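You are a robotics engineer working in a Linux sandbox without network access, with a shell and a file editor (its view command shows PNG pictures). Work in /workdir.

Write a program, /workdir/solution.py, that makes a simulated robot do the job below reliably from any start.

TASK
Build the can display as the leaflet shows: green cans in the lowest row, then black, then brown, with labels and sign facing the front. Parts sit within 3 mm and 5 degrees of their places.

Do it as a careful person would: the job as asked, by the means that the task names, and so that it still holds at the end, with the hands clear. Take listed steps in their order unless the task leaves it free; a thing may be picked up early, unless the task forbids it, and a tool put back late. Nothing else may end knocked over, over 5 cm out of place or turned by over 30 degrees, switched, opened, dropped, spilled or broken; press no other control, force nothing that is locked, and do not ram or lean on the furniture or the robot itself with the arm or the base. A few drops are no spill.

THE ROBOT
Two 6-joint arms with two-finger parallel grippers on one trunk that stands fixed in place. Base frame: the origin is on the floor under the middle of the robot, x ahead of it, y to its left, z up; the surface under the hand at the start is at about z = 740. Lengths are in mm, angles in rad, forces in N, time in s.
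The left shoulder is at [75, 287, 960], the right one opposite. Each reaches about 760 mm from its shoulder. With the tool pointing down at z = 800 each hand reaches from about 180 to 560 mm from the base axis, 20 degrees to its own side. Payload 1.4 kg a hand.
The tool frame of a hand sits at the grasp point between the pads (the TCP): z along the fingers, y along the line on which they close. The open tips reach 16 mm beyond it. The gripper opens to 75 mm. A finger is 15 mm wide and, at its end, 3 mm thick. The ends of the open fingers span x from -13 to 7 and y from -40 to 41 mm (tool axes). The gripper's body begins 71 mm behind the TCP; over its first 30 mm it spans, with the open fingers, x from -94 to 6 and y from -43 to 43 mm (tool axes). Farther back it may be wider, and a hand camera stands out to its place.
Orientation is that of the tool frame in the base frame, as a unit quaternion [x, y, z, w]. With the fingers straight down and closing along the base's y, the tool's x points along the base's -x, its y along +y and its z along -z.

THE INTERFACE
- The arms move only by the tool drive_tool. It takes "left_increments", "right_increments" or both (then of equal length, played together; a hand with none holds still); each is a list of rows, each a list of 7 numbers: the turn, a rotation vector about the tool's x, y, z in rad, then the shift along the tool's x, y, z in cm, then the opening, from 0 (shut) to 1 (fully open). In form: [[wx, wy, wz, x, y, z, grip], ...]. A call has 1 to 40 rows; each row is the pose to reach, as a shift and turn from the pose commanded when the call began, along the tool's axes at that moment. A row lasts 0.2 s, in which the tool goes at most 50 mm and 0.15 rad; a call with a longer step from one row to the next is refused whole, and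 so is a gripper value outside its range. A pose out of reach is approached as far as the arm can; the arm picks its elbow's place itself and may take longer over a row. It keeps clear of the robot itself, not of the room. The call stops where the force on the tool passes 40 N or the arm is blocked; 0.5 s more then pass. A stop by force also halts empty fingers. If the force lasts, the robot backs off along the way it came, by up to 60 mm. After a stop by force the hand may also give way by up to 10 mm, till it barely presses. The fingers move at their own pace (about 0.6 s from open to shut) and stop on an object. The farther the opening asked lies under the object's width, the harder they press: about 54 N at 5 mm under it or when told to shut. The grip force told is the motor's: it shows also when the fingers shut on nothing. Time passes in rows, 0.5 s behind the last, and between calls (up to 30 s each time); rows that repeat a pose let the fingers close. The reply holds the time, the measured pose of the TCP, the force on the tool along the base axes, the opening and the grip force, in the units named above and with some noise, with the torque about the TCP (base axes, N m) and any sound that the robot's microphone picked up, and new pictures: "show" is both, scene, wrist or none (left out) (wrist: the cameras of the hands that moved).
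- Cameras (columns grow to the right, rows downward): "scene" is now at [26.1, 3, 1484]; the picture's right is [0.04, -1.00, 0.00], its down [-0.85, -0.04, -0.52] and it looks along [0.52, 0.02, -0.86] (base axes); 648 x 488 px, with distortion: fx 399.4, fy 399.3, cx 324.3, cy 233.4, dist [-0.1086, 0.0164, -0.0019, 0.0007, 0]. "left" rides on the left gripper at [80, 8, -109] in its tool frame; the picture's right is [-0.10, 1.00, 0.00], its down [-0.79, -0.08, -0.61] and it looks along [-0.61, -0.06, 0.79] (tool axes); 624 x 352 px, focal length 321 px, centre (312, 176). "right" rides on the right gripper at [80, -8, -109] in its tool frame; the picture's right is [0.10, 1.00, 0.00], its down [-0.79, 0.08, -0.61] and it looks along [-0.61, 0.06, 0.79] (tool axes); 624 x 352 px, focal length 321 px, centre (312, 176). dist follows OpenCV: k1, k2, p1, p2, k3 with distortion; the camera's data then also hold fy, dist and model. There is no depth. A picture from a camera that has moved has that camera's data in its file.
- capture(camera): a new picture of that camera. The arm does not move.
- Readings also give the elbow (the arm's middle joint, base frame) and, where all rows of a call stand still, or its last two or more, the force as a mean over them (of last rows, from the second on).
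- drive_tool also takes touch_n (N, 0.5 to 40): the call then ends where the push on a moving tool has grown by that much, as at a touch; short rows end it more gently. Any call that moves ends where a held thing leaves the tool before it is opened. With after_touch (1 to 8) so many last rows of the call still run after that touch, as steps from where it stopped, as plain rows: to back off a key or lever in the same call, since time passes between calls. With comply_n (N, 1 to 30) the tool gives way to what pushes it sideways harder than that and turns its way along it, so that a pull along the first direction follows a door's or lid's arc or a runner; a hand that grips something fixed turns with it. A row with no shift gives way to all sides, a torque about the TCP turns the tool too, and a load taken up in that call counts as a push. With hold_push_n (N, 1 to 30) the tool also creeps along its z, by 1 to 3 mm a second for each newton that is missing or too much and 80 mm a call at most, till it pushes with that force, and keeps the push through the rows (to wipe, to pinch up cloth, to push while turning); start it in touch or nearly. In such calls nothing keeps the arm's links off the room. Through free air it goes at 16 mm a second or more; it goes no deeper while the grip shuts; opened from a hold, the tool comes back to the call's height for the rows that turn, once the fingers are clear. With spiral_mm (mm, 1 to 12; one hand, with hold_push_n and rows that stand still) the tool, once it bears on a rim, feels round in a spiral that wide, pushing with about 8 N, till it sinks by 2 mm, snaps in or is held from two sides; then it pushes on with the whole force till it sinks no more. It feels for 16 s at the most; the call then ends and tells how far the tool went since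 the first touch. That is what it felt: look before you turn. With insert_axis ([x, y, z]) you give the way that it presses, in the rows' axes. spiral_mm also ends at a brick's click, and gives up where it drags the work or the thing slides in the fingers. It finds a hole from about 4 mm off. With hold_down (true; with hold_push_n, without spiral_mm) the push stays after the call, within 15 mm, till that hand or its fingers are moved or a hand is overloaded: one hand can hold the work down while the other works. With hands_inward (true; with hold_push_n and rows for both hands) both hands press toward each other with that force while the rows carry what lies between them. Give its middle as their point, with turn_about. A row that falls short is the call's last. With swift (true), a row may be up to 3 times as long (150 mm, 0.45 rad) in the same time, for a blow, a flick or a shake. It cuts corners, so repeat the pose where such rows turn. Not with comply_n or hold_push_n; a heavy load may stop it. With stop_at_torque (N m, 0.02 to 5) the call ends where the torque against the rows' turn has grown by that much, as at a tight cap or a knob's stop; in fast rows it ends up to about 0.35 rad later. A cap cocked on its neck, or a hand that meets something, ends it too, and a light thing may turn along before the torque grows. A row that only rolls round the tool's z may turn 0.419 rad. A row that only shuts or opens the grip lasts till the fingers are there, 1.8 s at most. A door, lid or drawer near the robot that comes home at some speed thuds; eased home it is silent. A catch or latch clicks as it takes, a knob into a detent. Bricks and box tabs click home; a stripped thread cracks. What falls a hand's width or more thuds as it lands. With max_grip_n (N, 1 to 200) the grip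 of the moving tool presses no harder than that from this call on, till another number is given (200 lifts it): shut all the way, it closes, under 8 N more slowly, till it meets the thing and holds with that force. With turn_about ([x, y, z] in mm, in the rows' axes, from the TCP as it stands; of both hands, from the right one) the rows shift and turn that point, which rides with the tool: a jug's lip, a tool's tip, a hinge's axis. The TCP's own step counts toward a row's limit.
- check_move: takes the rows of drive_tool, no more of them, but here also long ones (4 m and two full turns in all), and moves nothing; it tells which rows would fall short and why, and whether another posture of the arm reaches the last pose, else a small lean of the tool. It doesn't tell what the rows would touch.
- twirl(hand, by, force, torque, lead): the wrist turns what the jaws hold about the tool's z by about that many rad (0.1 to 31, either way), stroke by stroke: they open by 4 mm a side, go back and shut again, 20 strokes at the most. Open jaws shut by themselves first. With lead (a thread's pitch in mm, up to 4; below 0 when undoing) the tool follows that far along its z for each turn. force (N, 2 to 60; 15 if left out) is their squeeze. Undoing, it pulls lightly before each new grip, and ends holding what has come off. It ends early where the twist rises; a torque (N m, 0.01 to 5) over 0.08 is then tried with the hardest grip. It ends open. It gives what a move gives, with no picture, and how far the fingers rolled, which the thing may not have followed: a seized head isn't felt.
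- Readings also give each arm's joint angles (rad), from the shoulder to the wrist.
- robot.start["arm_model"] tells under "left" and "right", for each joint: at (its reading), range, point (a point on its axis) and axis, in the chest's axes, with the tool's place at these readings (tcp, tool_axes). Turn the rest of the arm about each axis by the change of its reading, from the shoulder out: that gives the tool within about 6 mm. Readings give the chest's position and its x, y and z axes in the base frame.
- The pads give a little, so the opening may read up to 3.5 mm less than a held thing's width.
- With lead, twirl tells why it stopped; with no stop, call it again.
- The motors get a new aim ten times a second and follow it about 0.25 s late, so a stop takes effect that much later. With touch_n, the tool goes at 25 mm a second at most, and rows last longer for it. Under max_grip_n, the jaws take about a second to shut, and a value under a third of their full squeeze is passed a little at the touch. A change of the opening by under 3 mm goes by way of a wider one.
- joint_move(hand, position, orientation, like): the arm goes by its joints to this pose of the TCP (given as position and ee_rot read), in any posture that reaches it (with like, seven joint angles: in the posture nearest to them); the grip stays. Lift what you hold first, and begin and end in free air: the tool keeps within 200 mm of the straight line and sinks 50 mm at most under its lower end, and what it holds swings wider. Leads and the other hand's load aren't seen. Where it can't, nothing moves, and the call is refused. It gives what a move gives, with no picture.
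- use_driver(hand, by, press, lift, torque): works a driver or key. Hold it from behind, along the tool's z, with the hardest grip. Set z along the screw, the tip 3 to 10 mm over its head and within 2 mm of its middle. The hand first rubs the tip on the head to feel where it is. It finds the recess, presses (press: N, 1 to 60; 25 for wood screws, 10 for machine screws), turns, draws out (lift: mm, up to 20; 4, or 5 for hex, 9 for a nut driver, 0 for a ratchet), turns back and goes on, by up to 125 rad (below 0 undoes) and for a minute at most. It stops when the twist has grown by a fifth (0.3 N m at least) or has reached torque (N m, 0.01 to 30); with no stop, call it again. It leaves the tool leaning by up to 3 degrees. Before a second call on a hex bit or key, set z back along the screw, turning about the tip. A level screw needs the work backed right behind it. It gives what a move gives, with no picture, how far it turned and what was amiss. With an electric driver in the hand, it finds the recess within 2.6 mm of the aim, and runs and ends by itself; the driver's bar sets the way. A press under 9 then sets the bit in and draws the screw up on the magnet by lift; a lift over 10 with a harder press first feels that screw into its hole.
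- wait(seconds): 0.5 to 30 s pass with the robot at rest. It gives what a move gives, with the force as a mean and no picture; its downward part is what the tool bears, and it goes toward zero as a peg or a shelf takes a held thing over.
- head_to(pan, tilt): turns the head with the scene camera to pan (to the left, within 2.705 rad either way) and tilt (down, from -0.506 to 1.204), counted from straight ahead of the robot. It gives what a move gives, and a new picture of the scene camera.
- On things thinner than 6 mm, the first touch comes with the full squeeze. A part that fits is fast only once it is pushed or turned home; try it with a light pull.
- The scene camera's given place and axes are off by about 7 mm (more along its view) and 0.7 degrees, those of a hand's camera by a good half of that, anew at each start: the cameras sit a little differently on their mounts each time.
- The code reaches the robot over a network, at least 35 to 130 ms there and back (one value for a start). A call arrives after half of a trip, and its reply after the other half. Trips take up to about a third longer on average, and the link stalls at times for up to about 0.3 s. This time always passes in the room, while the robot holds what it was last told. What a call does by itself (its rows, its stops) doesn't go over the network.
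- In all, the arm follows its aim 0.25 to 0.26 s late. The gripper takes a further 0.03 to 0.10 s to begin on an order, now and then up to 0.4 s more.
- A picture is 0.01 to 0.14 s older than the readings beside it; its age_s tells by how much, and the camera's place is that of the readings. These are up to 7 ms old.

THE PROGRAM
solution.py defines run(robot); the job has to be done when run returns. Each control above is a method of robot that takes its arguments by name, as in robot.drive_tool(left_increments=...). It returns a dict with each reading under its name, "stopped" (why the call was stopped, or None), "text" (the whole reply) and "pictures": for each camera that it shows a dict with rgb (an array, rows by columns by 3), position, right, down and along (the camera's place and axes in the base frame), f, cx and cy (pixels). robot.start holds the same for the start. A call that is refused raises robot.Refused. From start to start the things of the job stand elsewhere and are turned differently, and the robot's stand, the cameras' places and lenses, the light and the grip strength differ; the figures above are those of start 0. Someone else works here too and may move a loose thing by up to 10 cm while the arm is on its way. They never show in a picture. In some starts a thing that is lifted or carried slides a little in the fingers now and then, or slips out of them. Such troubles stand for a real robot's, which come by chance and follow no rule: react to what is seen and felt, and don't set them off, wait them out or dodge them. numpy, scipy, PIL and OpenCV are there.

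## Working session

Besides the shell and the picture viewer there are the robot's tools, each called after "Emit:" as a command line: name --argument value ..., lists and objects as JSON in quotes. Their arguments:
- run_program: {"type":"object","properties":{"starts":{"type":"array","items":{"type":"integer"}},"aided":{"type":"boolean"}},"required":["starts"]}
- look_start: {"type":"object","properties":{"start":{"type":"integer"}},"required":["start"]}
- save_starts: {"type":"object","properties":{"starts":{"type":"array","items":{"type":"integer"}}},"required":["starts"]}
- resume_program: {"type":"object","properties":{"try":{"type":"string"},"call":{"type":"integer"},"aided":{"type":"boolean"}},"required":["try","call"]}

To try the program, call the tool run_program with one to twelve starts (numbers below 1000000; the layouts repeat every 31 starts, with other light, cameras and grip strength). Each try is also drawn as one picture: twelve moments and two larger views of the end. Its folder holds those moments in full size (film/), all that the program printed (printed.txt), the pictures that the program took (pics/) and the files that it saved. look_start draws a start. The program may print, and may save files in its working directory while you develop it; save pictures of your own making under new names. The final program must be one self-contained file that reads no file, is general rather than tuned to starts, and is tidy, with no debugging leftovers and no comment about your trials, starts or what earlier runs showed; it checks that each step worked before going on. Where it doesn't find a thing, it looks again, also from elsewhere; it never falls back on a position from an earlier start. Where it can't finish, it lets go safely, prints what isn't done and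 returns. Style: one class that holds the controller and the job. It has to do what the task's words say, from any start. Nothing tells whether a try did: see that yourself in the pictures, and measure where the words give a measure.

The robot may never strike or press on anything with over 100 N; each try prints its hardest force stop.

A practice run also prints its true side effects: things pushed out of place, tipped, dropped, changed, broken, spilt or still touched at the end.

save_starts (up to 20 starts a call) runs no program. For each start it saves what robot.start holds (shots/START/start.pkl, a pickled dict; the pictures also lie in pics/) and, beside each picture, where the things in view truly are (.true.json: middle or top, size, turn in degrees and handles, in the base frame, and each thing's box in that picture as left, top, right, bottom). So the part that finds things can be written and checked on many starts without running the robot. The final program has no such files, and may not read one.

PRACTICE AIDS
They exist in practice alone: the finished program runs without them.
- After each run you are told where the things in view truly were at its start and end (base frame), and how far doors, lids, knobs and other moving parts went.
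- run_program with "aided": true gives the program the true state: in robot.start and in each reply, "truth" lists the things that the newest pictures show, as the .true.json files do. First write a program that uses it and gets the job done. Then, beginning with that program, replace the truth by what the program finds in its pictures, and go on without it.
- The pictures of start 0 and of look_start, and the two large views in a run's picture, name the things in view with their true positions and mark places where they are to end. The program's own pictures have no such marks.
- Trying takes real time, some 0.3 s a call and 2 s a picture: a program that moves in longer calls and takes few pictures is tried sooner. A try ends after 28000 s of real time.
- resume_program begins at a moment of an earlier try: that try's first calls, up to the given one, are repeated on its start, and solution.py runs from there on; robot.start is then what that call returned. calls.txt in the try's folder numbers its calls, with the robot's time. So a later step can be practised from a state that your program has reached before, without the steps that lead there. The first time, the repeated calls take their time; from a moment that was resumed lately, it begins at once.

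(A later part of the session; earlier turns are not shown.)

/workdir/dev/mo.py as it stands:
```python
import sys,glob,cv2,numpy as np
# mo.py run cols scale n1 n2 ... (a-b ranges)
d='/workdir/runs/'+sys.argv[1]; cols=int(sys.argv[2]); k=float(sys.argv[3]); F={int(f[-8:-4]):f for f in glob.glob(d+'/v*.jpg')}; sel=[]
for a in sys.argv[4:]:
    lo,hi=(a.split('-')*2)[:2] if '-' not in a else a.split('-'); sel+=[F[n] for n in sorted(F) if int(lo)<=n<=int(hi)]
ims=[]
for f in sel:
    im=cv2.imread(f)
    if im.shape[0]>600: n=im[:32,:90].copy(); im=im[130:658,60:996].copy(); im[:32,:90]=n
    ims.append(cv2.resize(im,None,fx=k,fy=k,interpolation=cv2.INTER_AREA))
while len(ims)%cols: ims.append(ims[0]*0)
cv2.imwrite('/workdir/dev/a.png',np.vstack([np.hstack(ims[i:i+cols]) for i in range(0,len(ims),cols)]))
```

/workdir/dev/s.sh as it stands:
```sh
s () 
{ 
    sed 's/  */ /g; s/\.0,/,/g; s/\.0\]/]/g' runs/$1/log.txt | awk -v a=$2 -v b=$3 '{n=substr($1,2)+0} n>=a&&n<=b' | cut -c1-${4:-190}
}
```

```bash
cd /workdir; cat src/f_move.py src/g_plan.py
```

```text
    # ---- moving an arm

    def joints_for(self, hand, tools):
        """The true joint angles for these poses of the tool, and how far (rad) they keep from the limits."""
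        errors = self.errors(hand)
        joints, elbow = solve_arm(hand.arm, inverse(self.root(hand)) @ tools @ inverse(nudge(errors[SLACK])))
        return joints, np.minimum(self.leeway(hand, joints), elbow - LEAST_BEND)

    def leeway(self, hand, joints):
        read = joints - (error_terms(hand.arm, joints, 0.0) * self.errors(hand)[ERRORS]).sum(axis=-2)
        return np.minimum(read - hand.arm.limits[:, 0], hand.arm.limits[:, 1] - read).min(axis=-1) - 0.05

    def load_lag(self, hand, joints, wrench=None):
        """How far the joints give way under what the hand holds and under a force and moment on it."""
        frames, load = link_frames(hand.arm, joints), np.zeros_like(joints)
        if wrench is not None:
            load += torques(hand.arm, frames, 6, NONE, wrench[..., None, :3])
            load += (joint_axes(hand.arm, frames)[0] * wrench[..., None, 3:]).sum(axis=-1)
        if hand.held is not None:
            shape = hand.held.shape
            load += torques(hand.arm, frames, 6, apply(hand.held.pose, shape.middle), -9.81 * shape.kg * EZ)
        return load / STIFFNESS

    def aims_for(self, hand, path, wrench=None):
        """The commands under which the joints truly take this path, against friction and load.

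        A joint is led by its friction while it moves. Till then it is left in the middle of its dead band.
        """
        give = self.load_lag(hand, path, wrench)
        last, hand.way, ways = self.true_joints(hand), np.full(6, STILL), []
        for joints in path - give + self.load_lag(hand, path):
            moves = np.abs(joints - last) > 0.002
            hand.way, last = np.where(moves, joints > last, hand.way), np.where(moves, joints, last)
            ways.append(hand.way)
        lag, read = np.vstack([hand.lags, hand.lags.mean(axis=0)])[np.array(ways), range(6)] + give, path
        for _ in range(2):
            read = path - (error_terms(hand.arm, read, lag) * self.errors(hand)[ERRORS]).sum(axis=-2)
        return read - lag

    def drive(self, hand, aims, grips=None):
        """Plays joint commands as rows of drive_tool."""
        def tool_at(joints):
            return shift(*hand.arm.root) @ link_frames(hand.arm, joints)[6]

        rows, last, grip = [], hand.aim, hand.grip
        for aim, next_grip in zip(aims, grips or [hand.grip] * len(aims)):
            aim = np.clip(aim, hand.arm.limits[:, 0] + 0.005, hand.arm.limits[:, 1] - 0.005)
            step = offset(tool_at(last), tool_at(aim))
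            count = int(max(norm(step[:3]) / 47, norm(step[3:]) / 0.142)) + 1
            rows += [(last + (aim - last) * (i + 1) / count, grip if i + 1 < count else next_grip) for i in range(count)]
            last, grip = aim, next_grip
        for first in range(0, len(rows), 40):
            chunk, increments = rows[first:first + 40], []
            for aim, grip in chunk:
                step = offset(hand.command, tool_at(aim))
                increments.append([float(value) for value in (*step[3:], *step[:3] / 10, grip / FULL_OPENING)])
            reply = self.robot.drive_tool(**{hand.name + '_increments': increments})
            hand.aim, hand.grip = chunk[-1]
            hand.command = tool_at(hand.aim)
            self.take_readings(reply)
            if reply.get('stopped'):
                raise RuntimeError(f"the {hand.name} arm stopped: {reply['stopped']}")
            if 'out of reach' in reply['text']:
                self.shyness += 6
                self.regain_command(hand, reply)
                raise RuntimeError(f'the {hand.name} arm fell short')

    def regain_command(self, hand, reply):
        """After a row that fell short the commanded pose is unknown, so a known one is set by joint_move."""
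        hand.aim, hand.command = hand.joints, shift(*hand.arm.root) @ link_frames(hand.arm, hand.joints)[6]
        for away in (0, 10, 25):
            tool = shift(away, 0, away) @ hand.command
            try:
                moved = self.robot.joint_move(hand=hand.name, position=tool[:3, 3].tolist(),
                                              orientation=Rotation.from_matrix(tool[:3, :3]).as_quat().tolist(),
                                              like=list(reply[hand.name + '_joint angles']))
            except self.robot.Refused:
                continue
            hand.aim, hand.command = solve_arm(hand.arm, shift(*-hand.arm.root) @ tool)[0], tool
            return self.take_readings(moved)

    def follow(self, hand, path, free=True):
        """Takes the joints along a path, the slow wrist ahead, and lets them come to rest.

        In free air, their lag then tells their friction.
        """
        aims = self.aims_for(hand, np.array(path))
        aims[:-1, 3:] += WRIST_LEAD * np.diff(path, axis=0)[:, 3:]
        moved = np.flatnonzero(hand.way != STILL)
        ways, rest = (hand.way[moved], moved), aims[-1].copy()
        rest[moved] += (hand.lags - hand.lags.mean(axis=0))[ways]
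        self.drive(hand, [*aims, *[aims[-1]] * 3, rest])
        if free:
            lag = (hand.joints - aims[-1] - self.load_lag(hand, hand.joints))[moved]
            surprise = np.clip(lag, FRICTION_LAG[ways] - 0.035, FRICTION_LAG[ways] + 0.035) - hand.lags[ways]
            hand.lags[:, moved] += 0.2 * surprise
            hand.lags[ways] += 0.45 * surprise

    def glide(self, hand, tools, step=8.0, free=True):
        """Takes the tool straight from pose to pose, so many mm in a row."""
        way = [self.where(hand)]
        for tool in tools:
            way += between(way[-1], tool, step, step / 130)
        joints, leeway = self.joints_for(hand, np.array(way[1:]))
        if leeway.min() < -0.25:
            raise RuntimeError(f'the {hand.name} arm cannot reach that far')
        self.follow(hand, joints, free)

    def line_up(self, hand, tool, toe, weights, height=0.0):
        """Brings the tool this high over a pose, so that the shoulder joint alone would lower it through that pose.

        The joints stick and slip, so each correction moves as few of them as will do. Gives the
        joints at the pose, and how far the shoulder joint turns for a mm of descent.
        """
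        for attempt in range(9):
            now = self.true_joints(hand)
            tools = self.links(hand, now + np.vstack([np.zeros(6), np.eye(6) / 1000]))[:, 6] @ toe
            miss, *moved = (weights * offset(tool @ toe, t) for t in tools)
            rates, sink = 1000 * (np.array(moved) - miss).T, np.eye(6)[SHOULDER] / 1000 / (tools[0] - tools[1 + SHOULDER])[Z, 3]
            options = []
            for used in product(*[(1,) if joint == SHOULDER else (0, 1) for joint in range(6)]):
                step = -np.linalg.lstsq(rates * used, miss, rcond=None)[0] * used
                scatter = np.delete(rates, Z, axis=0) * used * SCATTER
                options.append((((miss + rates @ step) ** 2).sum() + (scatter ** 2).sum() + 0.1 * sum(used), step))
            step = min(options, key=lambda option: option[0])[1]
            left = step[SHOULDER] / sink[SHOULDER]
            if abs(left - height) > 4 and attempt < 6:
                path = np.linspace(now, self.joints_for(hand, tool)[0] - height * sink, int(abs(left - height) / 6) + 3)[1:]
            elif np.count_nonzero(step) > 1 and attempt < 8:
                step = np.sign(step) * np.maximum(np.abs(step), 0.0021)
                path = [now + step * (np.arange(6) != SHOULDER)]
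            else:
                return now + left * sink, sink
            self.follow(hand, path)

    def press(self, hand, stops, pushes, toe):
        """Moves slowly from posture to posture, while the point toe of the tool comes to push with these forces."""
        stops, pushes = np.vstack([self.true_joints(hand), stops]), np.vstack([NONE, pushes])
        marks = self.marks(hand, stops)
        rows = np.maximum(norm(np.diff(marks, axis=0)).max(axis=1) / 3.5, norm(np.diff(pushes, axis=0)) / 0.35).astype(int) + 1
        path, forces = (np.vstack([[*np.linspace(a, b, count + 1)[1:], b, b] for a, b, count in zip(ends, ends[1:], rows)])
                        for ends in (stops, -pushes))
        moments = np.cross(self.links(hand, path)[:, 6, :3, :3] @ toe, forces)
        self.drive(hand, self.aims_for(hand, path, np.c_[forces, moments]))

    def set_grip(self, hand, opening):
        """Moves the fingers, after taking the strain out of the joints."""
        if abs(opening - hand.grip) > 0.5:
            self.drive(hand, [hand.joints] * 3, [hand.grip, opening, opening])

    # ---- finding a way

    def obstacles(self, *without):
        """All solids but the table, the parts in a hand and those named."""
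        skip = {part.number for part in (*without, *(hand.held for hand in self.hands)) if part is not None}
        trunk = solids_of(TRUNK + np.outer((-1, 1), (self.shyness,) * 3), shift())
        return self.in_room(self.room.solids + self.room.rest) + trunk + self.solids(
            [part for part in self.parts if part.number not in skip and not part.lost])

    def clearance(self, hand, joints, solids, apart=45.0):
        """How far the arm and what it holds keep from the table, the solids and the other arm."""
        frames = self.links(hand, joints)
        centres, radii = arm_balls(frames, hand.opening)
        if hand.held is not None:
            hull = apply(hand.held.pose, hand.held.shape.hull)
            centres = np.concatenate([centres, apply(frames[:, 6], hull)], axis=1)
            radii = np.concatenate([radii, np.zeros(len(hull))])
        gaps = np.minimum(distances(centres, solids), centres[..., Z] - TABLE)
        other = self.other(hand)
        middles, sizes = self.balls(other)
        middles, sizes = middles[FINGERS - 1::2], sizes[FINGERS - 1::2] + apart + self.shyness
        gaps = np.minimum(gaps, (norm(centres[:, :, None] - middles) - sizes).min(axis=2))
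        return (gaps - radii).min(axis=1)

    def other(self, hand):
        return self.left if hand is self.right else self.right

    def route(self, hand, goal, solids):
        """A chain of postures to the goal: short, well clear of everything, and low under a load."""
        wanted = 24 + min(self.unsureness(hand), 20)
        ends = np.array([self.true_joints(hand), goal])
        tools = self.links(hand, np.linspace(*ends, 4))[:, 6]
        lifts = [shift(-back, 0, up) @ tools for up in (15, 40, 80, 130, 200) for back in (0, up / 2, up)]
        lifted, leeway = self.joints_for(hand, np.vstack(lifts))
        shares = self.random.uniform(-0.1, 1.1, (40, 1))
        strays = ends[0] + shares * (ends[1] - ends[0]) + self.random.normal((0, -0.15, 0, 0, 0, 0), 0.25, (40, 6))
        nodes = np.vstack([lifted[leeway > 0], strays[self.leeway(hand, strays) > 0]])
        nodes = np.vstack([ends, nodes[self.clearance(hand, nodes, solids) > 8]])
        marks, end_gaps = self.marks(hand, nodes), self.clearance(hand, ends, solids)
        lengths = norm(marks[:, None] - marks).max(axis=2) + 100 * np.abs(nodes[:, None] - nodes).max(axis=2)
        high = 1 + np.maximum(marks[:, 0, Z] - TABLE - 100, 0) / (1000 if hand.held is None else 400)
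        plain = lengths * (high[:, None] + high) / 2 + 40
        costs, tried = 1.5 * plain, np.zeros(plain.shape, bool)

        def cheapest(table):
            before, chain = dijkstra(table, indices=0, return_predecessors=True)[1], [1]
            while chain[0] > 0:
                chain.insert(0, before[chain[0]])
            return chain if chain[0] == 0 else []

        for _ in range(600):
            chain = cheapest(costs)
            untried = [(a, b) for a, b in zip(chain, chain[1:]) if not tried[a, b]]
            for a, b in untried:
                joints = np.linspace(nodes[a], nodes[b], int(lengths[a, b] / 16) + 3)
                gaps = self.clearance(hand, joints, solids)
                away = norm(self.marks(hand, joints)[:, None] - marks[:2]).max(axis=2)
                short = np.minimum((end_gaps + away / 4).min(axis=1), wanted) - gaps
                passable = (gaps > np.minimum((end_gaps - 2 + away / 30).min(axis=1), 6)).all()
                costs[a, b] = costs[b, a] = passable * plain[a, b] * (1 + np.mean(np.maximum(short, 0) ** 2) / 10)
                tried[a, b] = tried[b, a] = True
                if not passable:
                    break
            if not untried:
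                break
        chain = cheapest(costs * tried)
        if not chain:
            raise RuntimeError(f'no clear way for the {hand.name} arm')
        return nodes[chain]

    def unsureness(self, hand):
        return np.sqrt(np.trace(self.doubt(self.room, hand)[:3, :3]))

    def marks(self, hand, joints):
        """Three points that ride with the tool, to measure how far apart postures are."""
        return apply(self.links(hand, joints)[:, 6], [(0, 0, 0), (90, 0, -110), (0, 90, 0)])

    def travel(self, hand, tool):
        """Takes the tool to a pose by a clear way, gently at each corner and where the way is tight."""
        solids, path = self.obstacles(), []
        chain = self.route(hand, self.joints_for(hand, tool)[0], solids)
        for a, b in zip(chain, chain[1:]):
            joints = np.linspace(a, b, 25)
            tools = self.links(hand, joints)[:, 6]
            steps = np.array([offset(*pair) for pair in zip(tools, tools[1:])])
            steps = np.maximum(norm(steps[:, :3]), 300 * norm(steps[:, 3:])) + 1e-6
            ramp = np.minimum(np.cumsum(steps), np.cumsum(steps[::-1])[::-1])
            pace = np.clip(self.clearance(hand, joints[1:], solids), 12, 36 if hand.held is None else 30)
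            rows = np.append(0, np.cumsum(steps / np.minimum(pace, 6 + 3 * np.sqrt(ramp))))
            shares = np.interp(np.linspace(0, rows[-1], int(rows[-1]) + 2)[1:], rows, np.linspace(0, 1, 25))
            path += [a + (b - a) * share for share in shares]
        self.follow(hand, path)

    def park(self, hand):
        """Brings a hand out of the head's sight and the other arm's way."""
        tool = shift(240, 360 * hand.side, 1080) @ spin(Z, 0.3 * hand.side) @ spin(Y, -0.6) @ DOWN
        if norm(self.where(hand)[:3, 3] - tool[:3, 3]) > 60:
            self.travel(hand, tool)

    def viewpoints(self, hand, middle, apart=45.0):
        """Free poses of a hand from which its camera looks at a point, and its joints there."""
        heading = np.arctan2(*(middle - hand.arm.root)[1::-1])
        sight = hand.mount[:3, :3] @ unit((0, -0.2, 1))
        tools = np.array([shift(*middle) @ spin(Z, heading + turn * RAD) @ spin(Y, -tilt * RAD) @ DOWN
                          @ shift(*-hand.mount[:3, 3] - far * sight)
                          for turn in range(-100, 101, 20) for tilt in range(-30, 50, 15) for far in (260, 330, 400)])
        joints, leeway = self.joints_for(hand, tools)
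        usable = (leeway > 0.05) & (self.clearance(hand, joints, self.obstacles(), apart) > 30 + min(self.unsureness(hand), 25))
        return tools[usable], joints[usable]

    def peek(self, hand, points, normal=None, count=1):
        """Looks at some points through a hand's camera, from where it sees the most of them."""
        (tools, joints), solids = self.viewpoints(hand, points.mean(axis=0)), self.obstacles()
        merits, (centres, radii) = np.zeros(len(tools)), self.balls(self.other(hand))
        for i, camera in enumerate(tools @ hand.mount):
            eye = camera[:3, 3]
            shown = in_picture(hand.field, apply(inverse(camera), points))
            shown &= ~behind_solids(eye, points, solids, -1) & ~behind_balls(eye, points, centres, radii)
            facing = 1.0 if normal is None else np.maximum(unit(eye - points) @ normal - 0.2, 0)
            merits[i] = np.mean(shown * facing / np.sqrt(norm(eye - points)))
        merits *= self.random.uniform(0.85, 1, len(tools)) / (1 + 0.15 * joints[:, 5] ** 2)
        view = None
        for _ in range(count if merits.any() else 0):
            away = norm(self.marks(hand, joints) - self.marks(hand, hand.joints[None])).max(axis=1)
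            best = tools[np.argmax(merits / (1 + away / 1500))]
            self.travel(hand, best)
            view = self.look(hand)
            merits *= np.minimum(norm(tools[:, :3, :3] - best[:3, :3]).max(axis=1), 0.5)
        return view

    def take_post(self, hand, part):
        """Puts a hand where its camera will tell best how a part lies to the base."""
        t, field = self.where(part), Record(parent=hand, **vars(hand.field))
        others = [other for other in self.known(*STOCK) if other is not part and (other is self.base or other.place)]
        known = inverse(4 * self.doubt(self.base, part) + np.diag(spread(1, 0.5) ** 2))

        def information(camera, thing):
            where = self.where(thing)
            edges = self.visible_edges(field, camera, thing.shape, where, thing)
            _, normals, rates = edge_pixels(field, edges, inverse(camera) @ where)
            rates = np.einsum('ni,nij->nj', normals, rates) @ adjoint(inverse(where) @ t)
            return rates.T @ rates / max(2, len(edges) / 30) * (len(edges) > 30)

        def error(tool):
            own, rest = (inverse(sum(information(tool @ hand.mount, thing) for thing in things) + np.diag(doubt ** -2))
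                         for things, doubt in (([part], spread(50, 30)), (others, spread(3, 0.7))))
            return np.diag(inverse(inverse(own + rest) + known)) @ (1, 1, 1, 3000, 8000, 8000)

        tools, joints = self.viewpoints(hand, apply(t, part.shape.middle * (1, 1, 0.5)), 85.0)
        some = self.random.permutation(len(tools))[:50]
        if len(some):
            self.travel(hand, tools[min(some, key=lambda i: error(tools[i]) * (1 + 0.1 * joints[i, 5] ** 2))])

    # ---- planning: grasps, free spots and the base's way

    def loose(self, *kinds):
        return [part for part in self.of_kind(*kinds) if part.place is None and not part.lost]

    def grasp_costs(self, hand, part, t, among=None, solids=None, placing=False):
        """What each grasp of a part costs with the part at t; infinite if the hand cannot take it."""
        grasps = GRASPS[part.shape.kind]
        costs = np.full(len(grasps.costs), np.inf)
        chosen = np.arange(len(costs)) if among is None else np.flatnonzero(np.isfinite(among))
        tools = t @ grasps.tools[chosen]
        if placing:
            lifted = t @ np.array([[over_place(part.shape.kind)], [WAYS_IN[part.shape.kind].touch]]) @ grasps.tools[chosen]
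        else:
            lifted = [shift(z=LIFT) @ tools]
        joints, leeway = self.joints_for(hand, np.array([tools, backed(tools, HOVER / 2), backed(tools), *lifted]))
        leeway = leeway.min(axis=0)
        chosen, joints, leeway = chosen[leeway > 0.02], joints[:, leeway > 0.02], leeway[leeway > 0.02]
        if len(chosen):
            openings = np.minimum(grasps.openings, grasps.widths + 12) if placing else grasps.openings
            centres, radii = arm_balls(self.links(hand, joints), openings[chosen])
            gaps = distances(centres, self.obstacles(part) if solids is None else solids)
            own = distances(centres[:3, :, FINGERS:], solids_of(part.shape.boxes, t, part.shape.round))
            gaps[:3, :, FINGERS:] = np.minimum(gaps[:3, :, FINGERS:], own)
            gaps[..., FINGERS:] = np.minimum(gaps, centres[..., Z] - TABLE)[..., FINGERS:] - 3
            gaps = (gaps - radii).min(axis=(0, 2))
            strain = 0.12 / (leeway + 0.04) + 18 / np.maximum(gaps, 1) + 0.5 * np.abs(joints[0, :, 4] - np.pi / 2) ** 2
            whim = self.random.exponential(0.3 * self.setbacks, len(chosen))
            costs[chosen] = np.where(gaps > 1.5, grasps.costs[chosen] + strain + whim, np.inf)
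        return costs

    def plan(self, part, goals, for_good):
        """The cheapest way to take a part straight to one of the goals: (cost, hand, grasp, goal)."""
        best = (np.inf, None, None, None)
        for hand in self.hands:
            here = self.grasp_costs(hand, part, self.where(part))
            if for_good:
                here[GRASPS[part.shape.kind].costs >= WEB_COST] = np.inf
            for goal in goals:
                total = here + self.grasp_costs(hand, part, goal, here, placing=True)
                if total.min() < best[0]:
                    best = (total.min(), hand, total.argmin(), goal)
        return best

    def free_spots(self, part, zone):
        """Poses where a part would stand clear of the others and of a zone. A panel stays in its groove."""
        here, step, count = self.where(part), 2.5, 30000
        if part.shape.pale:
            return np.array([self.where(self.room) @ part.home @ shift(x) for x in range(-60, 61, 10)])
        grid = np.stack(np.meshgrid(np.arange(150, 850, step), np.arange(-600, 700, step), TABLE + 10, indexing='ij'), axis=-1)[:, :, 0]
        local = apply(inverse(self.where(self.room)), grid)
        others = self.solids([other for other in self.known(*STOCK) if other is not part and other is not self.base])
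        space = np.min([distances(grid, others + self.in_room(self.room.rest)) - (26 if part.shape.round else 18),
                        distances(grid, zone) - 3, distances(grid, self.in_room(self.room.solids)) - 4,
                        local[..., X] - self.room.front - 8], axis=0)
        spots = spin(Z, self.random.uniform(-np.pi, np.pi, count))
        spots[:, :3, 3] = self.random.uniform((240, -480, TABLE), (680, 560, TABLE), (count, 3))
        near = self.random.normal(0, (60, 40, 0.3), (count * 2 // 3, 3)) * self.random.uniform(0.2, 1.5, (count * 2 // 3, 1))
        spots[:len(near), :2, 3] = here[:2, 3] + near[:, :2]
        if not part.shape.round:
            spots[:len(near), :2, :2] = spin(Z, yaw_of(here) + near[:, 2])[:, :2, :2]
        for point in part.shape.hull:
            cells = np.round((apply(spots, [point])[:, 0, :2] - grid[0, 0, :2]) / step).astype(int)
            spots = spots[space[tuple(np.clip(cells, 0, np.array(space.shape) - 1).T)] > 0]
        return spots

    def find_spot(self, part, zone, goals=None):
        """A free spot that a part can be taken to, and from which it can go on to a goal if any are given."""
        grasps, start = GRASPS[part.shape.kind], self.where(part)
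        here = [self.grasp_costs(hand, part, start) for hand in self.hands]
        there = [np.min([self.grasp_costs(hand, part, goal, placing=True) for goal in goals], axis=0) if goals
                 else np.zeros_like(grasps.costs) for hand in self.hands]
        there = np.where(grasps.costs < WEB_COST, there, np.inf)
        if np.isinf(here).all() or np.isinf(there).all():
            return np.inf, None
        spots = self.free_spots(part, zone)
        moved = norm(spots[:, :3, 3] - start[:3, 3]) + (0 if part.shape.round else 60) * norm(spots[:, :3, X] - start[:3, X])
        reach = np.min([norm(spots[:, :2, 3] - hand.arm.root[:2]) for hand in self.hands], axis=0)
        effort = (moved + 3 * np.maximum(reach - 450, 0)) / 100
        order = np.argsort(effort + self.random.exponential(0.3, len(spots)))
        solids, found = self.obstacles(part), []
        for i in np.concatenate([order[:20], order[20:400:10], order[400::max(len(order) // 40, 1)]]):
            costs = [self.grasp_costs(hand, part, spots[i], np.minimum(a, b), solids) for hand, a, b in zip(self.hands, here, there)]
            total = np.min(np.add(here, costs)) + np.min(there + costs) + effort[i]
            if np.isfinite(total):
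                found.append((total, spots[i]))
            if len(found) == 8:
                break
        return min(found, key=lambda entry: entry[0], default=(np.inf, None))

    def in_zone(self, zone):
        return [part for part in self.loose('long row', 'short row', 'can')
                if distances(apply(self.where(part), part.shape.hull), zone).min() < 0]

    def plan_clearing(self, zone):
        """The moves, as (part, spot), that empty a zone, or None."""
        waiting, moves = self.in_zone(zone), []
        real = [(part, part.pose) for part in waiting]
        while waiting:
            found = ((part, self.find_spot(part, zone)[1]) for part in waiting)
            part, spot = next(((part, spot) for part, spot in found if spot is not None), (None, None))
            if part is None:
                break
            part.pose = spot
            waiting.remove(part)
            moves.append((part, spot))
        for part, t in real:
            part.pose = t
        return None if waiting else moves

    def zone_for(self, part):
        """The room that a hand needs to take a part that others hem in."""
        solids, best = self.obstacles(*self.loose('long row', 'short row', 'can')), (np.inf, None)
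        for hand in self.hands:
            costs = self.grasp_costs(hand, part, self.where(part), solids=solids)
            for grasp in np.argsort(costs)[:min(30, np.isfinite(costs).sum())]:
                tool = self.where(part) @ GRASPS[part.shape.kind].tools[grasp]
                zone = solids_of([((-45, -48, -70), (10, 48, TIP)), ((55, -30, -150), (118, 30, -88))], tool)
                best = min(best, (costs[grasp] + 5 * len(self.in_zone(zone)), zone), key=lambda entry: entry[0])
        return best[1]

    def base_ways(self, margin):
        """Ways, as lists of poses, on which the base can slide to its place and face the robot."""
        base = self.base
        fixed = self.obstacles(base, *self.of_kind('long row', 'short row'))
        start = self.where(base)
        (x0, y0), yaw = start[:2, 3], yaw_of(start)

        def gap(poses):
            return distances(apply(np.array(poses), base.shape.hull), fixed).min()

        def rightmost(x, yaws, least):
            return next((y for y in np.arange(BASE_SPOT[Y], 330, 3.0) if gap([flat(x, y, a) for a in yaws]) > least), None)

        near = max(BASE_SPOT[X], apply(self.where(self.room), (self.room.front, 100, TABLE))[X] + 122)
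        end, turn = rightmost(near, [FACING], 16), wrap(FACING - yaw)
        ways = []
        for turn in [turn] + [turn - np.sign(turn) * 2 * np.pi] * int(abs(turn) > 2.7):
            for x in near + np.array([0, 40, 80, 120]):
                y = rightmost(x, yaw + turn * np.linspace(0, 1, 25), margin)
                for first in ([], [(x0, y, yaw)], [(x, y0, yaw)]) if None not in (y, end) else ():
                    stops = np.array([(x0, y0, yaw), *first, (x, y, yaw), (x, y, yaw + turn), (near, end, yaw + turn)])
                    way = [flat(*stop) for a, b in zip(stops, stops[1:])
                           for stop in np.linspace(a, b, int(norm((b - a) * (1, 1, 170)) / 12 + 1.8))[1:]]
                    if way and gap(way) > min(gap([start]) - 2, margin - 3, 12):
                        ways.append(way)
                        break
        return ways, None if end is None else flat(near, end, FACING)

    def plan_stroke(self, way):
        """The hand and grasp that take the base farthest along a way, and how many poses that is."""
        base = self.base
        solids, best = self.obstacles(base) + solids_of(TRUNK[:1], shift(33 + self.shyness)), (-np.inf, None, None, 0)
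        for hand in self.hands:
            alive = worst = self.grasp_costs(hand, base, self.where(base), solids=solids)
            last = None
            for count, t in enumerate(way, 1):
                rolls = self.joints_for(hand, t @ GRASPS['base'].tools)[0][:, 5]
                alive = self.grasp_costs(hand, base, t, alive, solids)
                alive[(np.abs(rolls) > 1.85) | (np.abs(rolls - (rolls if last is None else last)) > 1)] = np.inf
                worst, last = np.maximum(worst, alive), rolls
                if np.isinf(worst).all():
                    break
                merit = count - 2 * worst.min() + 8 * (count == len(way))
                best = max(best, (merit, hand, worst.argmin(), count), key=lambda entry: entry[0])
        return best[1:]
```

```bash
cd /workdir; . dev/s.sh; s 031_start18 60 130 200; cat dev/harness.py
```

```text
[60 147s] shunt shor3 [510.4 356.6] 140
[60 147s] reach left shor3 est [552.5 321.1 739.9] yaw 102.4 tilt 0.0 TRUE [543, 333, 746] 103.0 0 z[740, 752] grasp 11 [ 0. 0. 18.7] tilt 10
[68 161s] shut 60.0 off [ 1.3 -0.5 0.4] [-0.1 0.3 0.1]
[75 174s] let go shor3 est [511.9 356.1 740.8] yaw 140.4 tilt 0.5 TRUE [502, 368, 746] 141.0 0 z[740, 752]
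[76 174s] reach left base0 est [326. 67.5 740. ] yaw 177.8 tilt 0.0 TRUE [320, 77, 752] 179.0 0 z[740, 765] grasp 32 [-127.5 40. 29.2] tilt 30
[89 198s] PRINT Setback: the fingers shut to 0 mm, not on the base
[90 198s] look scene 13 seen; long2*0.10/0.02/1
[90 198s] reach left base0 est [326.1 68. 740. ] yaw 177.8 tilt 0.0 TRUE [320, 77, 752] 179.0 0 z[740, 765] grasp 32 [-127.5 40. 29.2] tilt 30
[101 222s] PRINT Setback: the fingers shut to 0 mm, not on the base
[102 222s] look scene 13 seen; long2*0.10/0.03/2
[102 222s] reach left base0 est [326.1 68. 740. ] yaw 177.8 tilt 0.0 TRUE [320, 77, 752] 179.0 0 z[740, 765] grasp 32 [-127.5 40. 29.2] tilt 30
[115 250s] PRINT Setback: the fingers shut to 0 mm, not on the base
[116 250s] look scene 13 seen; long2*0.14/0.02/14
[116 250s] reach left base0 est [326.1 67.9 740. ] yaw 177.8 tilt 0.0 TRUE [320, 77, 752] 179.0 0 z[740, 765] grasp 31 [-127.5 40. 29.4] tilt 20
[127 275s] PRINT Setback: the fingers shut to 0 mm, not on the base
[128 275s] look scene 13 seen; long2*0.19/0.06/15
[128 275s] reach left base0 est [326.1 67.9 739.9] yaw 177.8 tilt 0.0 TRUE [320, 77, 752] 179.0 0 z[740, 765] grasp 42 [-127.5 80. 29.2] tilt 30


# ======== dev harness
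import zlib, pickle, time, traceback, os
np.set_printoptions(precision=1,suppress=True,linewidth=200)
NAMES={'display base':'base','stepped side':'side','three-well shelf':'long row','two-well shelf':'short row','header sign':'sign'}
T0=time.time(); WALL={}
class Proxy:
    def __init__(s,r,n=0): s.r=r; s.start=r.start; s.Refused=r.Refused; s.n=n; s.t=0; s.truth={}; s.last=None; s.say=lambda *a:0
    def __getattr__(s,k):
        f=getattr(s.r,k)
        def g(**a):
            if time.time()-T0>60*globals().get('LIMIT',75): raise OSError('dev limit')
            t0=time.time(); r=f(**a); WALL[k]=WALL.get(k,0)+time.time()-t0; s.n+=1; s.t=r.get('t',s.t); s.last=r
            if r.get('truth'): s.truth=r['truth']
            odd=[l for l in r['text'].split('\n') if not l.startswith(('t:','left_','right_','chest','head pan','truth','left joints allow','right joints allow')) and l.strip()]
            if odd and k!='capture' and hasattr(s,'say'): s.say('TEXT',' | '.join(odd)[:400])
            return r
        return g
def tparts(T):
    return [(NAMES.get(t['name'],'can'),t) for t in T if t['name'] in NAMES or 'slim' in t['name']]
def nm(p): return '%s%d'%(p.shape.kind[:4],p.number)
class Dev(DisplayBuilder):
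    lv=0; fits=[]
    def say(s,*a): print('[%d %.0fs]'%(s.robot.n,s.robot.t),*a,file=s.logf,flush=True)
    def snap(s):
        d={k:v for k,v in vars(s).items() if k not in('robot','logf','fits','wk','tr')}; pickle.dump(d,open('snap_%d.pkl'%s.robot.n,'wb'))
    def fit_part(s,v,p,*a):
        f=super().fit_part(v,p,*a)
        if f: s.fits.append((p,f))
        return f
    def look(s,c):
        s.fits=[]; d=pickle.dumps({k:v for k,v in vars(s).items() if k not in('robot','logf','fits','wk','tr')}); v=super().look(c)
        p=dict(s.robot.last['pictures'][c.name]); p['rgb']=cv2.imencode('.png',p['rgb'])[1]; pickle.dump((zlib.compress(d,1),c.name,p,s.robot.truth),open('look_%d.pkl'%s.robot.n,'wb'))
        L={p.number:(p,f) for p,f in s.fits}
        held=[h.held for h in s.hands if h.held is not None]
        if globals().get('LOOKS') or v.missed or any(p.number not in v.seen and c is not s.head for p in held): s.say('  look',c.name,len(v.seen),'seen;',*['%s%s%.2f/%.2f/%.0f'%(nm(p),':' if f.good else '*',f.share,f.lead,f.surprise) for p,f in L.values() if not f.good or p in held])
        vars(v).pop('solids',None); im=np.clip(v.image*np.where(v.mask,1,.6)[...,None],0,255).astype(np.uint8)[:,:,::-1]; k=1.5
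        im=cv2.resize(im,None,fx=k,fy=k,interpolation=cv2.INTER_CUBIC); C=s.where(v)
        for p in s.parts:
            if p.lost: continue
            t=s.where(p); e=s.visible_edges(v,C,p.shape,t,p); col=(0,255,0) if p.number in v.seen else (0,0,255) if p.number in v.missed else (255,0,255)
            for u in project(v,apply(inverse(C)@t,e[:,0])): cv2.circle(im,tuple(np.round(((u+.5)*k-.5)*16).astype(int)),11,col,-1,cv2.LINE_AA,4)
        im=im[::-1,::-1].copy() if v.parent is not None else im; cv2.putText(im,str(s.robot.n),(5,25),0,.8,(0,255,255),2)
        cv2.imwrite('v%04d.jpg'%s.robot.n,im,[1,88]); return v
    def truth_of(s,p):
        c=[t for k,t in tparts(s.robot.truth) if k==p.shape.kind]
        if not c: return None
        w=apply(s.where(p),p.shape.boxes.reshape(-1,3)); w=(w.min(0)+w.max(0))/2; t=min(c,key=lambda t:norm(w-t['centre']))
        return t if norm(w-t['centre'])<60 else None
    def tell(s,p):
        t=s.truth_of(p); w=s.where(p)
        return '%s est %s yaw %.1f tilt %.1f'%(nm(p),w[:3,3],yaw_of(w)/RAD,tilt_of(w)/RAD)+('' if t is None else ' TRUE %s %s %s z%s'%(t['centre'],t['yaw'],t['tilt'],t['foot_top_z']))
    def persist(s,step,*a):
        s.snap(); (step==s.fill or step==s.set_base) and s.say('STEP',a[0].name if a else step.__name__); super().persist(step,*a)
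    def free_hands(s):
        s.snap(); super().free_hands()
    def reach_for(s,h,p,g):
        G=GRASPS[p.shape.kind]; s.say(' reach',h.name,s.tell(p),'grasp',g,G.tools[g][:3,3],'tilt %.0f'%(180-tilt_of(G.tools[g])/RAD))
        super().reach_for(h,p,g); v=offset(G.tools[g],s.relation(p,h)[0]); s.say('  shut %.1f off'%h.opening,v[:3],v[3:]/RAD)
    def line_up(s,h,tool,toe,w,height=0.):
        n=s.robot.n; r=super().line_up(h,tool,toe,w,height); v=offset(tool@toe,s.links(h,r[0])[6]@toe)
        if height: s.say('   lined',s.robot.n-n,v[:3],v[3:]/RAD,s.tell(h.held).partition('TRUE')[2])
        return r
    def work_in(s,h,pl,stray):
        s.tr=[]; s.wk=(h,pl); s.pressed=False
        try: r=super().work_in(h,pl,stray)
        finally: s.wk=None
        s.say('  work',r,*s.tr,s.tell(h.held).partition('TRUE')[2]); return r
    wk=None
    def toe(s):
        h,pl=s.wk; w=WAYS_IN[pl.kind]; t=inverse(pl.pose)@s.relation(pl.parent,h.held)[0]
        return '(%.1f %.1f %.1f|%.0f %.0f %.0f)'%(*(apply(t,w.toe)-w.toe),*offset(shift(),t)[3:]/RAD)
    def press(s,*a):
        super().press(*a); s.pressed=True
    def watch(s,h,*c):
        super().watch(h,*c)
        if s.wk and s.pressed: s.tr.append(s.toe())
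    def take_post(s,h,p):
        t=time.process_time(); super().take_post(h,p); s.say('  post',(s.where(h)@h.mount)[:3,3]-s.where(p)[:3,3],'cpu %.1f'%(time.process_time()-t))
    def miss(s,p,pl):
        m=super().miss(p,pl)
        s.say('  miss %s %.1f %.1f %.1f'%(nm(p),*m),*s.off(p,pl)); return m
    def off(s,p,pl,at=np.eye(4)):
        v=offset(at,inverse(pl.pose)@s.relation(pl.parent,p)[0]); return v[:3],v[3:]/RAD,s.tell(p).partition('TRUE')[2]
    def let_go(s,h):
        p=h.held; super().let_go(h); s.say(' let go',s.tell(p))
    def inspect(s):
        s.snap(); s.say('INSPECT'); r=super().inspect(); s.say('INSPECTED',r); return r
    def lay_flat(s,p,w):
        super().lay_flat(p,w)
        if s.dr and globals().get('VERB'): s.say('     ',s.tell(p))
    def shunt(s,p,spot): s.say(' shunt',nm(p),spot[:2,3],'%.0f'%(yaw_of(spot)/RAD)); super().shunt(p,spot)
    def insert(s,h,pl): s.pl=pl; s.snap(); s.say(' insert',pl.name); super().insert(h,pl)
    def drag(s,h,g,way):
        s.snap(); s.say(' drag',len(way),way[-1][:2,3],'%.0f'%(yaw_of(way[-1])/RAD)); s.dr=(s.relation(s.base,h)[0],way); super().drag(h,g,way); s.dr=None; s.say(' dragged',s.tell(s.base))
    dr=None
    def drive(s,h,aims,grips=None):
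        super().drive(h,aims,grips)
        if globals().get('VERB'): s.say('    J',np.round(h.joints,3).tolist(),'aim',np.round(h.aim,3).tolist(),h.command[:3,3],s.robot.last[h.name+'_contact_force'],s.robot.last[h.name+'_moment'])
        if s.dr and grips is None and globals().get('VERB'):
            t=s.where(h)@inverse(s.dr[0]); fr=link_frames(h.arm,h.joints); ax,pv=joint_axes(h.arm,fr); J=np.c_[np.cross(ax,fr[6,:3,3]-pv),ax]
            w=np.linalg.solve(J,(h.joints-h.aim-h.lags[h.way,range(6)])*STIFFNESS)
            s.say('   at',t[:3,3],'yaw %.1f tilt %.1f open %.1f'%(yaw_of(t)/RAD,tilt_of(t)/RAD,h.opening),'F',w[:3],'M',w[3:].round(-1))
    def explore(s):
        super().explore(); s.say('surveyed',len(s.parts),'room %.0f %.0f'%(s.room.front,s.room.left),*['%s:%.2f'%(nm(p),p.front) for p in s.parts if p.front],*[s.colour_of(p) for p in s.of_kind('can')])
_print=print
def start_dev(robot,snap=None):
    global print
    if snap:
        b=Dev.__new__(Dev); vars(b).update(pickle.load(open('/workdir/runs/%s/snap_%d.pkl'%snap,'rb'))); b.robot=Proxy(robot,snap[1])
        vars(b).setdefault('setbacks',0); vars(b).setdefault('shyness',0.)
        for p in b.parts: p.shape=SHAPES[p.shape.kind]
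        for old,new in zip(b.places,make_places()): old.pose=new.pose
    else: b=Dev(Proxy(robot))
    b.logf=open('log.txt','w'); b.robot.say=b.say
    def print(*a,**k):
        if not k: b.say('PRINT',*a); _print('[%d]'%b.robot.n,*a)
        else: _print(*a,**k)
    return b
def run(robot):
    b=start_dev(robot,globals().get('SNAP'))
    try: main(b)
    except Exception: b.say(traceback.format_exc()); _print(traceback.format_exc()[-150:])
    b.snap(); _print('wall %.0f cpu %.0f'%(time.time()-T0,time.process_time()),{k:round(v) for k,v in WALL.items()},'calls',b.robot.n,'t',b.robot.t,'placed',sum(p.part is not None for p in b.places))
```

```bash
cd /workdir; ls runs/031_start18 | grep '^v0' | head -60 | tr '\n' ' '; python3 dev/mo.py 031_start18 2 0.8 76-89; sed -n 78,92p runs/031_start18/calls.txt | cut -c1-250
```

```text
v0004.jpg v0005.jpg v0007.jpg v0009.jpg v0011.jpg v0013.jpg v0015.jpg v0017.jpg v0020.jpg v0022.jpg v0024.jpg v0026.jpg v0027.jpg v0029.jpg v0030.jpg v0032.jpg v0035.jpg v0040.jpg v0042.jpg v0046.jpg v0048.jpg v0054.jpg v0056.jpg v0060.jpg v0062.jpg v0065.jpg v0070.jpg v0072.jpg v0076.jpg v0079.jpg v0081.jpg v0090.jpg v0092.jpg v0094.jpg v0102.jpg v0104.jpg v0108.jpg v0116.jpg v0118.jpg v0120.jpg v0128.jpg v0130.jpg v0132.jpg v0138.jpg v0140.jpg v0142.jpg v0145.jpg 78 180.7 s drive_tool
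79 180.8 s capture
80 182.8 s drive_tool
81 182.9 s capture
82 185.5 s drive_tool
83 187.5 s drive_tool
84 189.1 s drive_tool
85 190.7 s drive_tool
86 193.0 s drive_tool
87 194.4 s drive_tool
88 195.8 s drive_tool
89 198.0 s drive_tool
90 198.1 s capture
91 206.8 s drive_tool
92 206.8 s capture
```

```bash
cd /workdir; cat src/c_work.py; sed -n 1,110p src/c_shapes.py
```

```text
# ------------------------------------------------------------------ where parts go and how they are taken

def make_places():
    """The places of the display in the base's frame, in the leaflet's order."""
    def place(name, kind, t, colour=None):
        return Record(name=name, kind=kind, pose=t, colour=colour, part=None, parent=None)

    floor, rows = BASE_TOP - SLOT_DEPTH, list(zip(('lowest', 'middle', 'top'), ('long row', 'long row', 'short row'), STEPS))
    places = [place(f'{name} side', 'side', flat(x, 0, np.pi / 2, floor)) for name, x in (('left', -SLOT_X), ('right', SLOT_X))]
    places += [place(f'{name} shelf', kind, shift(0, y, floor + z)) for name, kind, (y, z) in rows]
    places.append(place('sign', 'sign', shift(0, POST_X, floor + POST_TOP - POST_NOTCH - SIGN_NOTCH)))
    for (name, kind, (y, z)), colour in list(zip(rows, ROW_COLOURS))[::-1]:
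        places += [place(f'{colour} can {i + 1} of the {name} row', 'can', shift(x, y, floor + z + SHELF_TOP - WELL_DEPTH), colour)
                   for i, x in enumerate(WELLS[kind])]
    return places


def pinches(spots, headings, tilts, width, play, by_tips=False, best_tilt=0):
    """Rows of (tool pose, width, opening, cost). A spot is the TCP, or the lowest point of the tips, and a cost."""
    rows = []
    for (x, y, z, cost), heading, tilt in product(spots, headings, np.array(tilts) * RAD):
        z += (TIP * np.cos(tilt) + 5.5 * abs(np.sin(tilt))) * by_tips
        tool = shift(x, y, z) @ spin(Z, heading * RAD) @ spin(Y, -tilt) @ DOWN
        rows.append((tool, width, min(width + 2 * play, FULL_OPENING), cost + (8 if best_tilt else 2) * (tilt - best_tilt * RAD) ** 2))
    return rows


def make_grasps(kind):
    if kind == 'base':
        rows = pinches([(x, y, BASE_TOP - 12, abs(y) / 100) for x in (-127.5, 127.5) for y in range(-80, 81, 40)],
                       (90, -90), (10, 20, 30, 40, 50), 15, 3.3, by_tips=True, best_tilt=40)
    elif kind == 'side':
        rows = pinches([(33, 0, 70, 0), (55, 0, 68, 0.7)], (0,), range(20, 66, 5), 9, 14)
        rows += pinches([(93, 0, 140, 3)], (0, 180), range(0, 50, 10), 9, 14)
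    elif kind == 'sign':
        rows = pinches([(x, 0, 44, abs(x) / 25) for x in range(-80, 81, 20)], (0, 180), range(0, 56, 5), 5, 16)
    elif kind == 'can':
        rows = pinches([(0, 0, 38, 0), (0, 0, 46, 0.8)], range(0, 360, 10), range(0, 61, 10), 53, 11)
    else:
        wells = np.array(WELLS[kind])
        rows = pinches([(x, 0, 2.5, abs(x) / 25) for x in (0, 20, -20, 45, -45)], (0, 180), range(-20, 51, 10), 60, 8, by_tips=True)
        rows += pinches([(x, 0, SHELF_TOP - WELL_DEPTH - 1, WEB_COST) for x in (wells[1:] + wells[:-1]) / 2],
                        (90, -90), range(-10, 51, 10), wells[1] - wells[0] - 53.6, 10, by_tips=True)
    return Record(**{key: np.array(column) for key, column in zip(('tools', 'widths', 'openings', 'costs'), zip(*rows))})


WEB_COST = 5.0
GRASPS = {kind: make_grasps(kind) for kind in SHAPES}
HOVER, LIFT = 48.0, 25.0


def backed(tools, far=HOVER):
    """The tool poses from which a grasp is approached: above it and behind it."""
    result = np.array(tools)
    result[..., :3, 3] += far * unit(EZ - result[..., :3, Z])
    return result


def way_in(kind):
    """How a part is worked into its place, which is the origin.

    It comes askew with its toe first, which finds the opening and leads the rest. A step is a pose
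    and a push at the toe. The first is where the part would touch the rim: it is lined up hovering
    over that, and dives a little farther. After each phase of steps the toe must be under a height.
    The weights tell how much each shift and turn matters at the touch.
    """
    def step(at, push=(0, 0, 0), roll=0, pitch=0):
        return shift(*at) @ about(toe, spin(Y, pitch * RAD) @ spin(X, roll * RAD)), push

    def phase(under, *steps):
        return Record(under=under, poses=np.array([t for t, _ in steps]), pushes=np.array([push for _, push in steps], float))

    if kind == 'side':
        toe, top, hover, dive, weights = (-105, 0, 0), SLOT_DEPTH, 10, 4, (0.3, 0.7, 1, 15, 25, 50)
        phases = [phase(top - 3, step((9, 2.3, top), (0, -1.0, 0), 12, -5), step((8, 0, top - 9), (0, -0.6, -0.5), 0, -5)),
                  phase(8.0, step((-1, 0, 3), (-1.0, 0, -0.5), 0, -5), step((-1, 0, 2), (-1.0, 0, -0.5), 0, -1),
                        step((0, 0, -1), (-0.3, 0, -1)))]
    elif kind == 'sign':
        toe, top, hover, dive, weights = (0, 0, 0), POST_NOTCH, 10, 5, (1, 0.5, 1, 15, 70, 80)
        phases = [phase(top + SIGN_NOTCH - 2, step((0, 1.5, top + SIGN_NOTCH), roll=12)),
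                  phase(top - 3, step((0, 2.5, top - 3), roll=12), step((0, 2.5, top - 3), (0, -1.0, -0.5), 12),
                        step((0, 0, top - 9), (0, -0.7, -1), 1)),
                  phase(4.5, step((0, 0, -1), (0, 0, -1)))]
    elif kind == 'can':
        toe, hover, dive, weights = (CAN_RADIUS, 0, 0), 9, 3, (0.5, 0.8, 1, 15, 15, 25)
        phases = [phase(3.5, step((-4, 0, 2), (0.8, 0, 0), pitch=8), step((1, 0, -2), (0.6, 0, -1)), step((0, 0, -2), (0, 0, -1)))]
    else:
        toe, hover, dive, weights = (0, 0, 0), 6, 7, (0.8, 1, 1, 15, 35, 115)
        phases = [phase(PEG_HEIGHT - 0.8, step((0, 0, PEG_HEIGHT))), phase(7.0, step((0, 0, 5), (0, 0, -0.7)), step((0, 0, -1), (0, 0, -1.5)))]
    return Record(toe=toe, hover=hover, dive=dive, weights=np.array(weights), phases=phases, touch=phases[0].poses[0])


WAYS_IN = {kind: way_in(kind) for kind in SHAPES}


def over_place(kind):
    """The pose of a part, seen from its place, at which its way in begins."""
    return shift(0, 0 if kind == 'side' else -14, 22) @ WAYS_IN[kind].touch


# ------------------------------------------------------------------ the parts
# A part's origin is the middle of its underside. Its front is -y; a side's low step is at -x.

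BASE_TOP, SLOT_X, SLOT_HALF, SLOT_DEPTH = 25.0, 115.0, 105.5, 14.0
STEPS = ((-75.0, 28.0), (-13.0, 58.0), (49.0, 88.0))
POST_X, POST_TOP, POST_NOTCH, SIGN_NOTCH = 93.0, 175.0, 15.0, 8.0
SHELF_TOP, WELL_DEPTH, PEG_HEIGHT = 12.0, 5.0, 16.3
WELLS = {'long row': (-75.0, 0.0, 75.0), 'short row': (-40.0, 40.0)}
CAN_RADIUS, CAN_TOP = 26.5, 56.0
ROW_COLOURS = ('green', 'black', 'brown')
STANDING = spin(X, np.pi / 2)
NONE = np.zeros(3)


def edge(a, b, faces, darker=NONE, step=4.0):
    """Samples of an edge: point, direction, the normals of its two faces, and the darker way."""
    a, b = np.array(a, float), np.array(b, float)
    count = max(1, round(norm(b - a) / step))
    samples = np.tile(np.array([a, unit(b - a), *faces, darker], float), (count, 1, 1))
    samples[:, 0] += np.outer((np.arange(count) + 0.5) / count, b - a)
    return samples


def ring(x, z, radius, count, darker=0.0):
    """The rim of a round hole in a level face."""
    out = spin(Z, np.arange(count) * 2 * np.pi / count)[:, :3, X]
    return np.stack([(x, 0, z) + radius * out, np.cross(EZ, out), EZ + 0 * out, -out, -darker * out], axis=1)


def rectangle(x0, x1, y0, y1):
    return [(x0, y0), (x1, y0), (x1, y1), (x0, y1)]


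def sides_of(outline):
    corners = np.c_[outline, np.zeros(len(outline))]
    ends = np.roll(corners, -1, axis=0)
    normals = unit(np.cross(ends - corners, EZ))
    return zip(corners, ends, normals, np.roll(normals, 1, axis=0))


def prism(outline, low, high, step=4.0):
    edges = []
    for a, b, normal, before in sides_of(outline):
        edges += [edge(a + high * EZ, b + high * EZ, (EZ, normal), step=step),
                  edge(a + low * EZ, b + low * EZ, (-EZ, normal), step=step),
                  edge(a + low * EZ, a + high * EZ, (before, normal), step=step)]
    return np.vstack(edges)


def dark_patch(outline, height):
    return np.vstack([edge(a + height * EZ, b + height * EZ, (EZ, NONE), -normal)
                      for a, b, normal, _ in sides_of(outline)])


def make_shape(kind, edges, boxes, kg, **more):
    """Boxes are (low corner, high corner). Marks are points of the front that are greener than plain."""
    boxes = np.array(boxes, float)
    corners = np.array([corner for box in boxes for corner in product(*box.T)])
    shape = Record(kind=kind, edges=edges, boxes=boxes, kg=kg, pegs=(), slits=(), marks=None, round=False,
                   middle=corners.mean(axis=0), hull=np.vstack([corners, edges[::4, 0]]), symmetric=False, pale=False)
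    vars(shape).update(more)
    return shape


def front_marks(half, y, heights):
    return np.array([(x, y, z) for x in np.linspace(-half, half, 21) for z in heights])


def base_shape():
    slots = [dark_patch(rectangle(x - 5, x + 5, -SLOT_HALF, SLOT_HALF), BASE_TOP) for x in (-SLOT_X, SLOT_X)]
    edges = np.vstack([prism(rectangle(-135, 135, -120, 120), 0, BASE_TOP, 5), *slots])
    return make_shape('base', edges, [((-135, -120, 0), (135, 120, BASE_TOP))], 1.0,
                      marks=front_marks(85, -120, (10, 12.5, 15)), plain=-0.14, print_size=8, symmetric=True,
                      slits=[(x, y, BASE_TOP) for x in (-SLOT_X, SLOT_X) for y in range(-90, 91, 20)])


def side_shape():
    outline = [(-105, 0), (105, 0), (105, 175), (96.25, 175), (96.25, 160), (89.75, 160), (89.75, 175),
               (81, 175), (81, 88), (19, 88), (19, 58), (-43, 58), (-43, 28), (-105, 28)]
    boxes = [((x, -4.5, 0), (105, 4.5, z)) for x, z in ((-105, 28), (-43, 58), (19, 88), (81, 175))]
    shape = make_shape('side', prism(outline, -4.5, 4.5, 3.5) @ STANDING[:3, :3].T, boxes, 0.08,
                       pegs=[(x, z, PEG_HEIGHT, 3.8) for x, z in STEPS], middle=np.array([33.0, 0, 49]), pale=True)
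    shape.hull = np.vstack([shape.hull, [(x, 0, z + PEG_HEIGHT) for x, z in STEPS]])
    return shape


def shelf_shape(kind):
    edges = [prism(rectangle(-128, 128, -30, 30), 0, SHELF_TOP, 5)]
    edges += [ring(x, SHELF_TOP, 27.3, 36) for x in WELLS[kind]]
    edges += [ring(x, SHELF_TOP, 4.1, 10, darker=1.0) for x in (-SLOT_X, SLOT_X)]
    return make_shape(kind, np.vstack(edges), [((-128, -30, 0), (128, 30, SHELF_TOP))], 0.09, symmetric=True)


def sign_shape():
    outline = [(-128, 0), (-120.5, 0), (-120.5, 8), (-109.5, 8), (-109.5, 0), (109.5, 0), (109.5, 8),
               (120.5, 8), (120.5, 0), (128, 0), (128, 60), (-128, 60)]
    edges = np.vstack([prism(outline, -2.5, 2.5, 3.5), dark_patch(rectangle(-104.5, 104.5, 9.5, 53.5), 2.5)])
    return make_shape('sign', edges @ STANDING[:3, :3].T, [((-128, -2.5, 0), (128, 2.5, 60))], 0.05,
                      marks=front_marks(95, -2.5, (15, 22, 48)), plain=0.05, print_size=40, symmetric=True, pale=True)


def can_shape():
    rim = ring(0, CAN_TOP - 1, CAN_RADIUS, 40)
    box = ((-CAN_RADIUS, -CAN_RADIUS, 0), (CAN_RADIUS, CAN_RADIUS, CAN_TOP))
    hull = np.vstack([rim[::3, 0] * (1, 1, 0) + z * EZ for z in (0, CAN_TOP / 2, CAN_TOP)])
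    return make_shape('can', rim, [box], 0.13, round=True, hull=hull)
```

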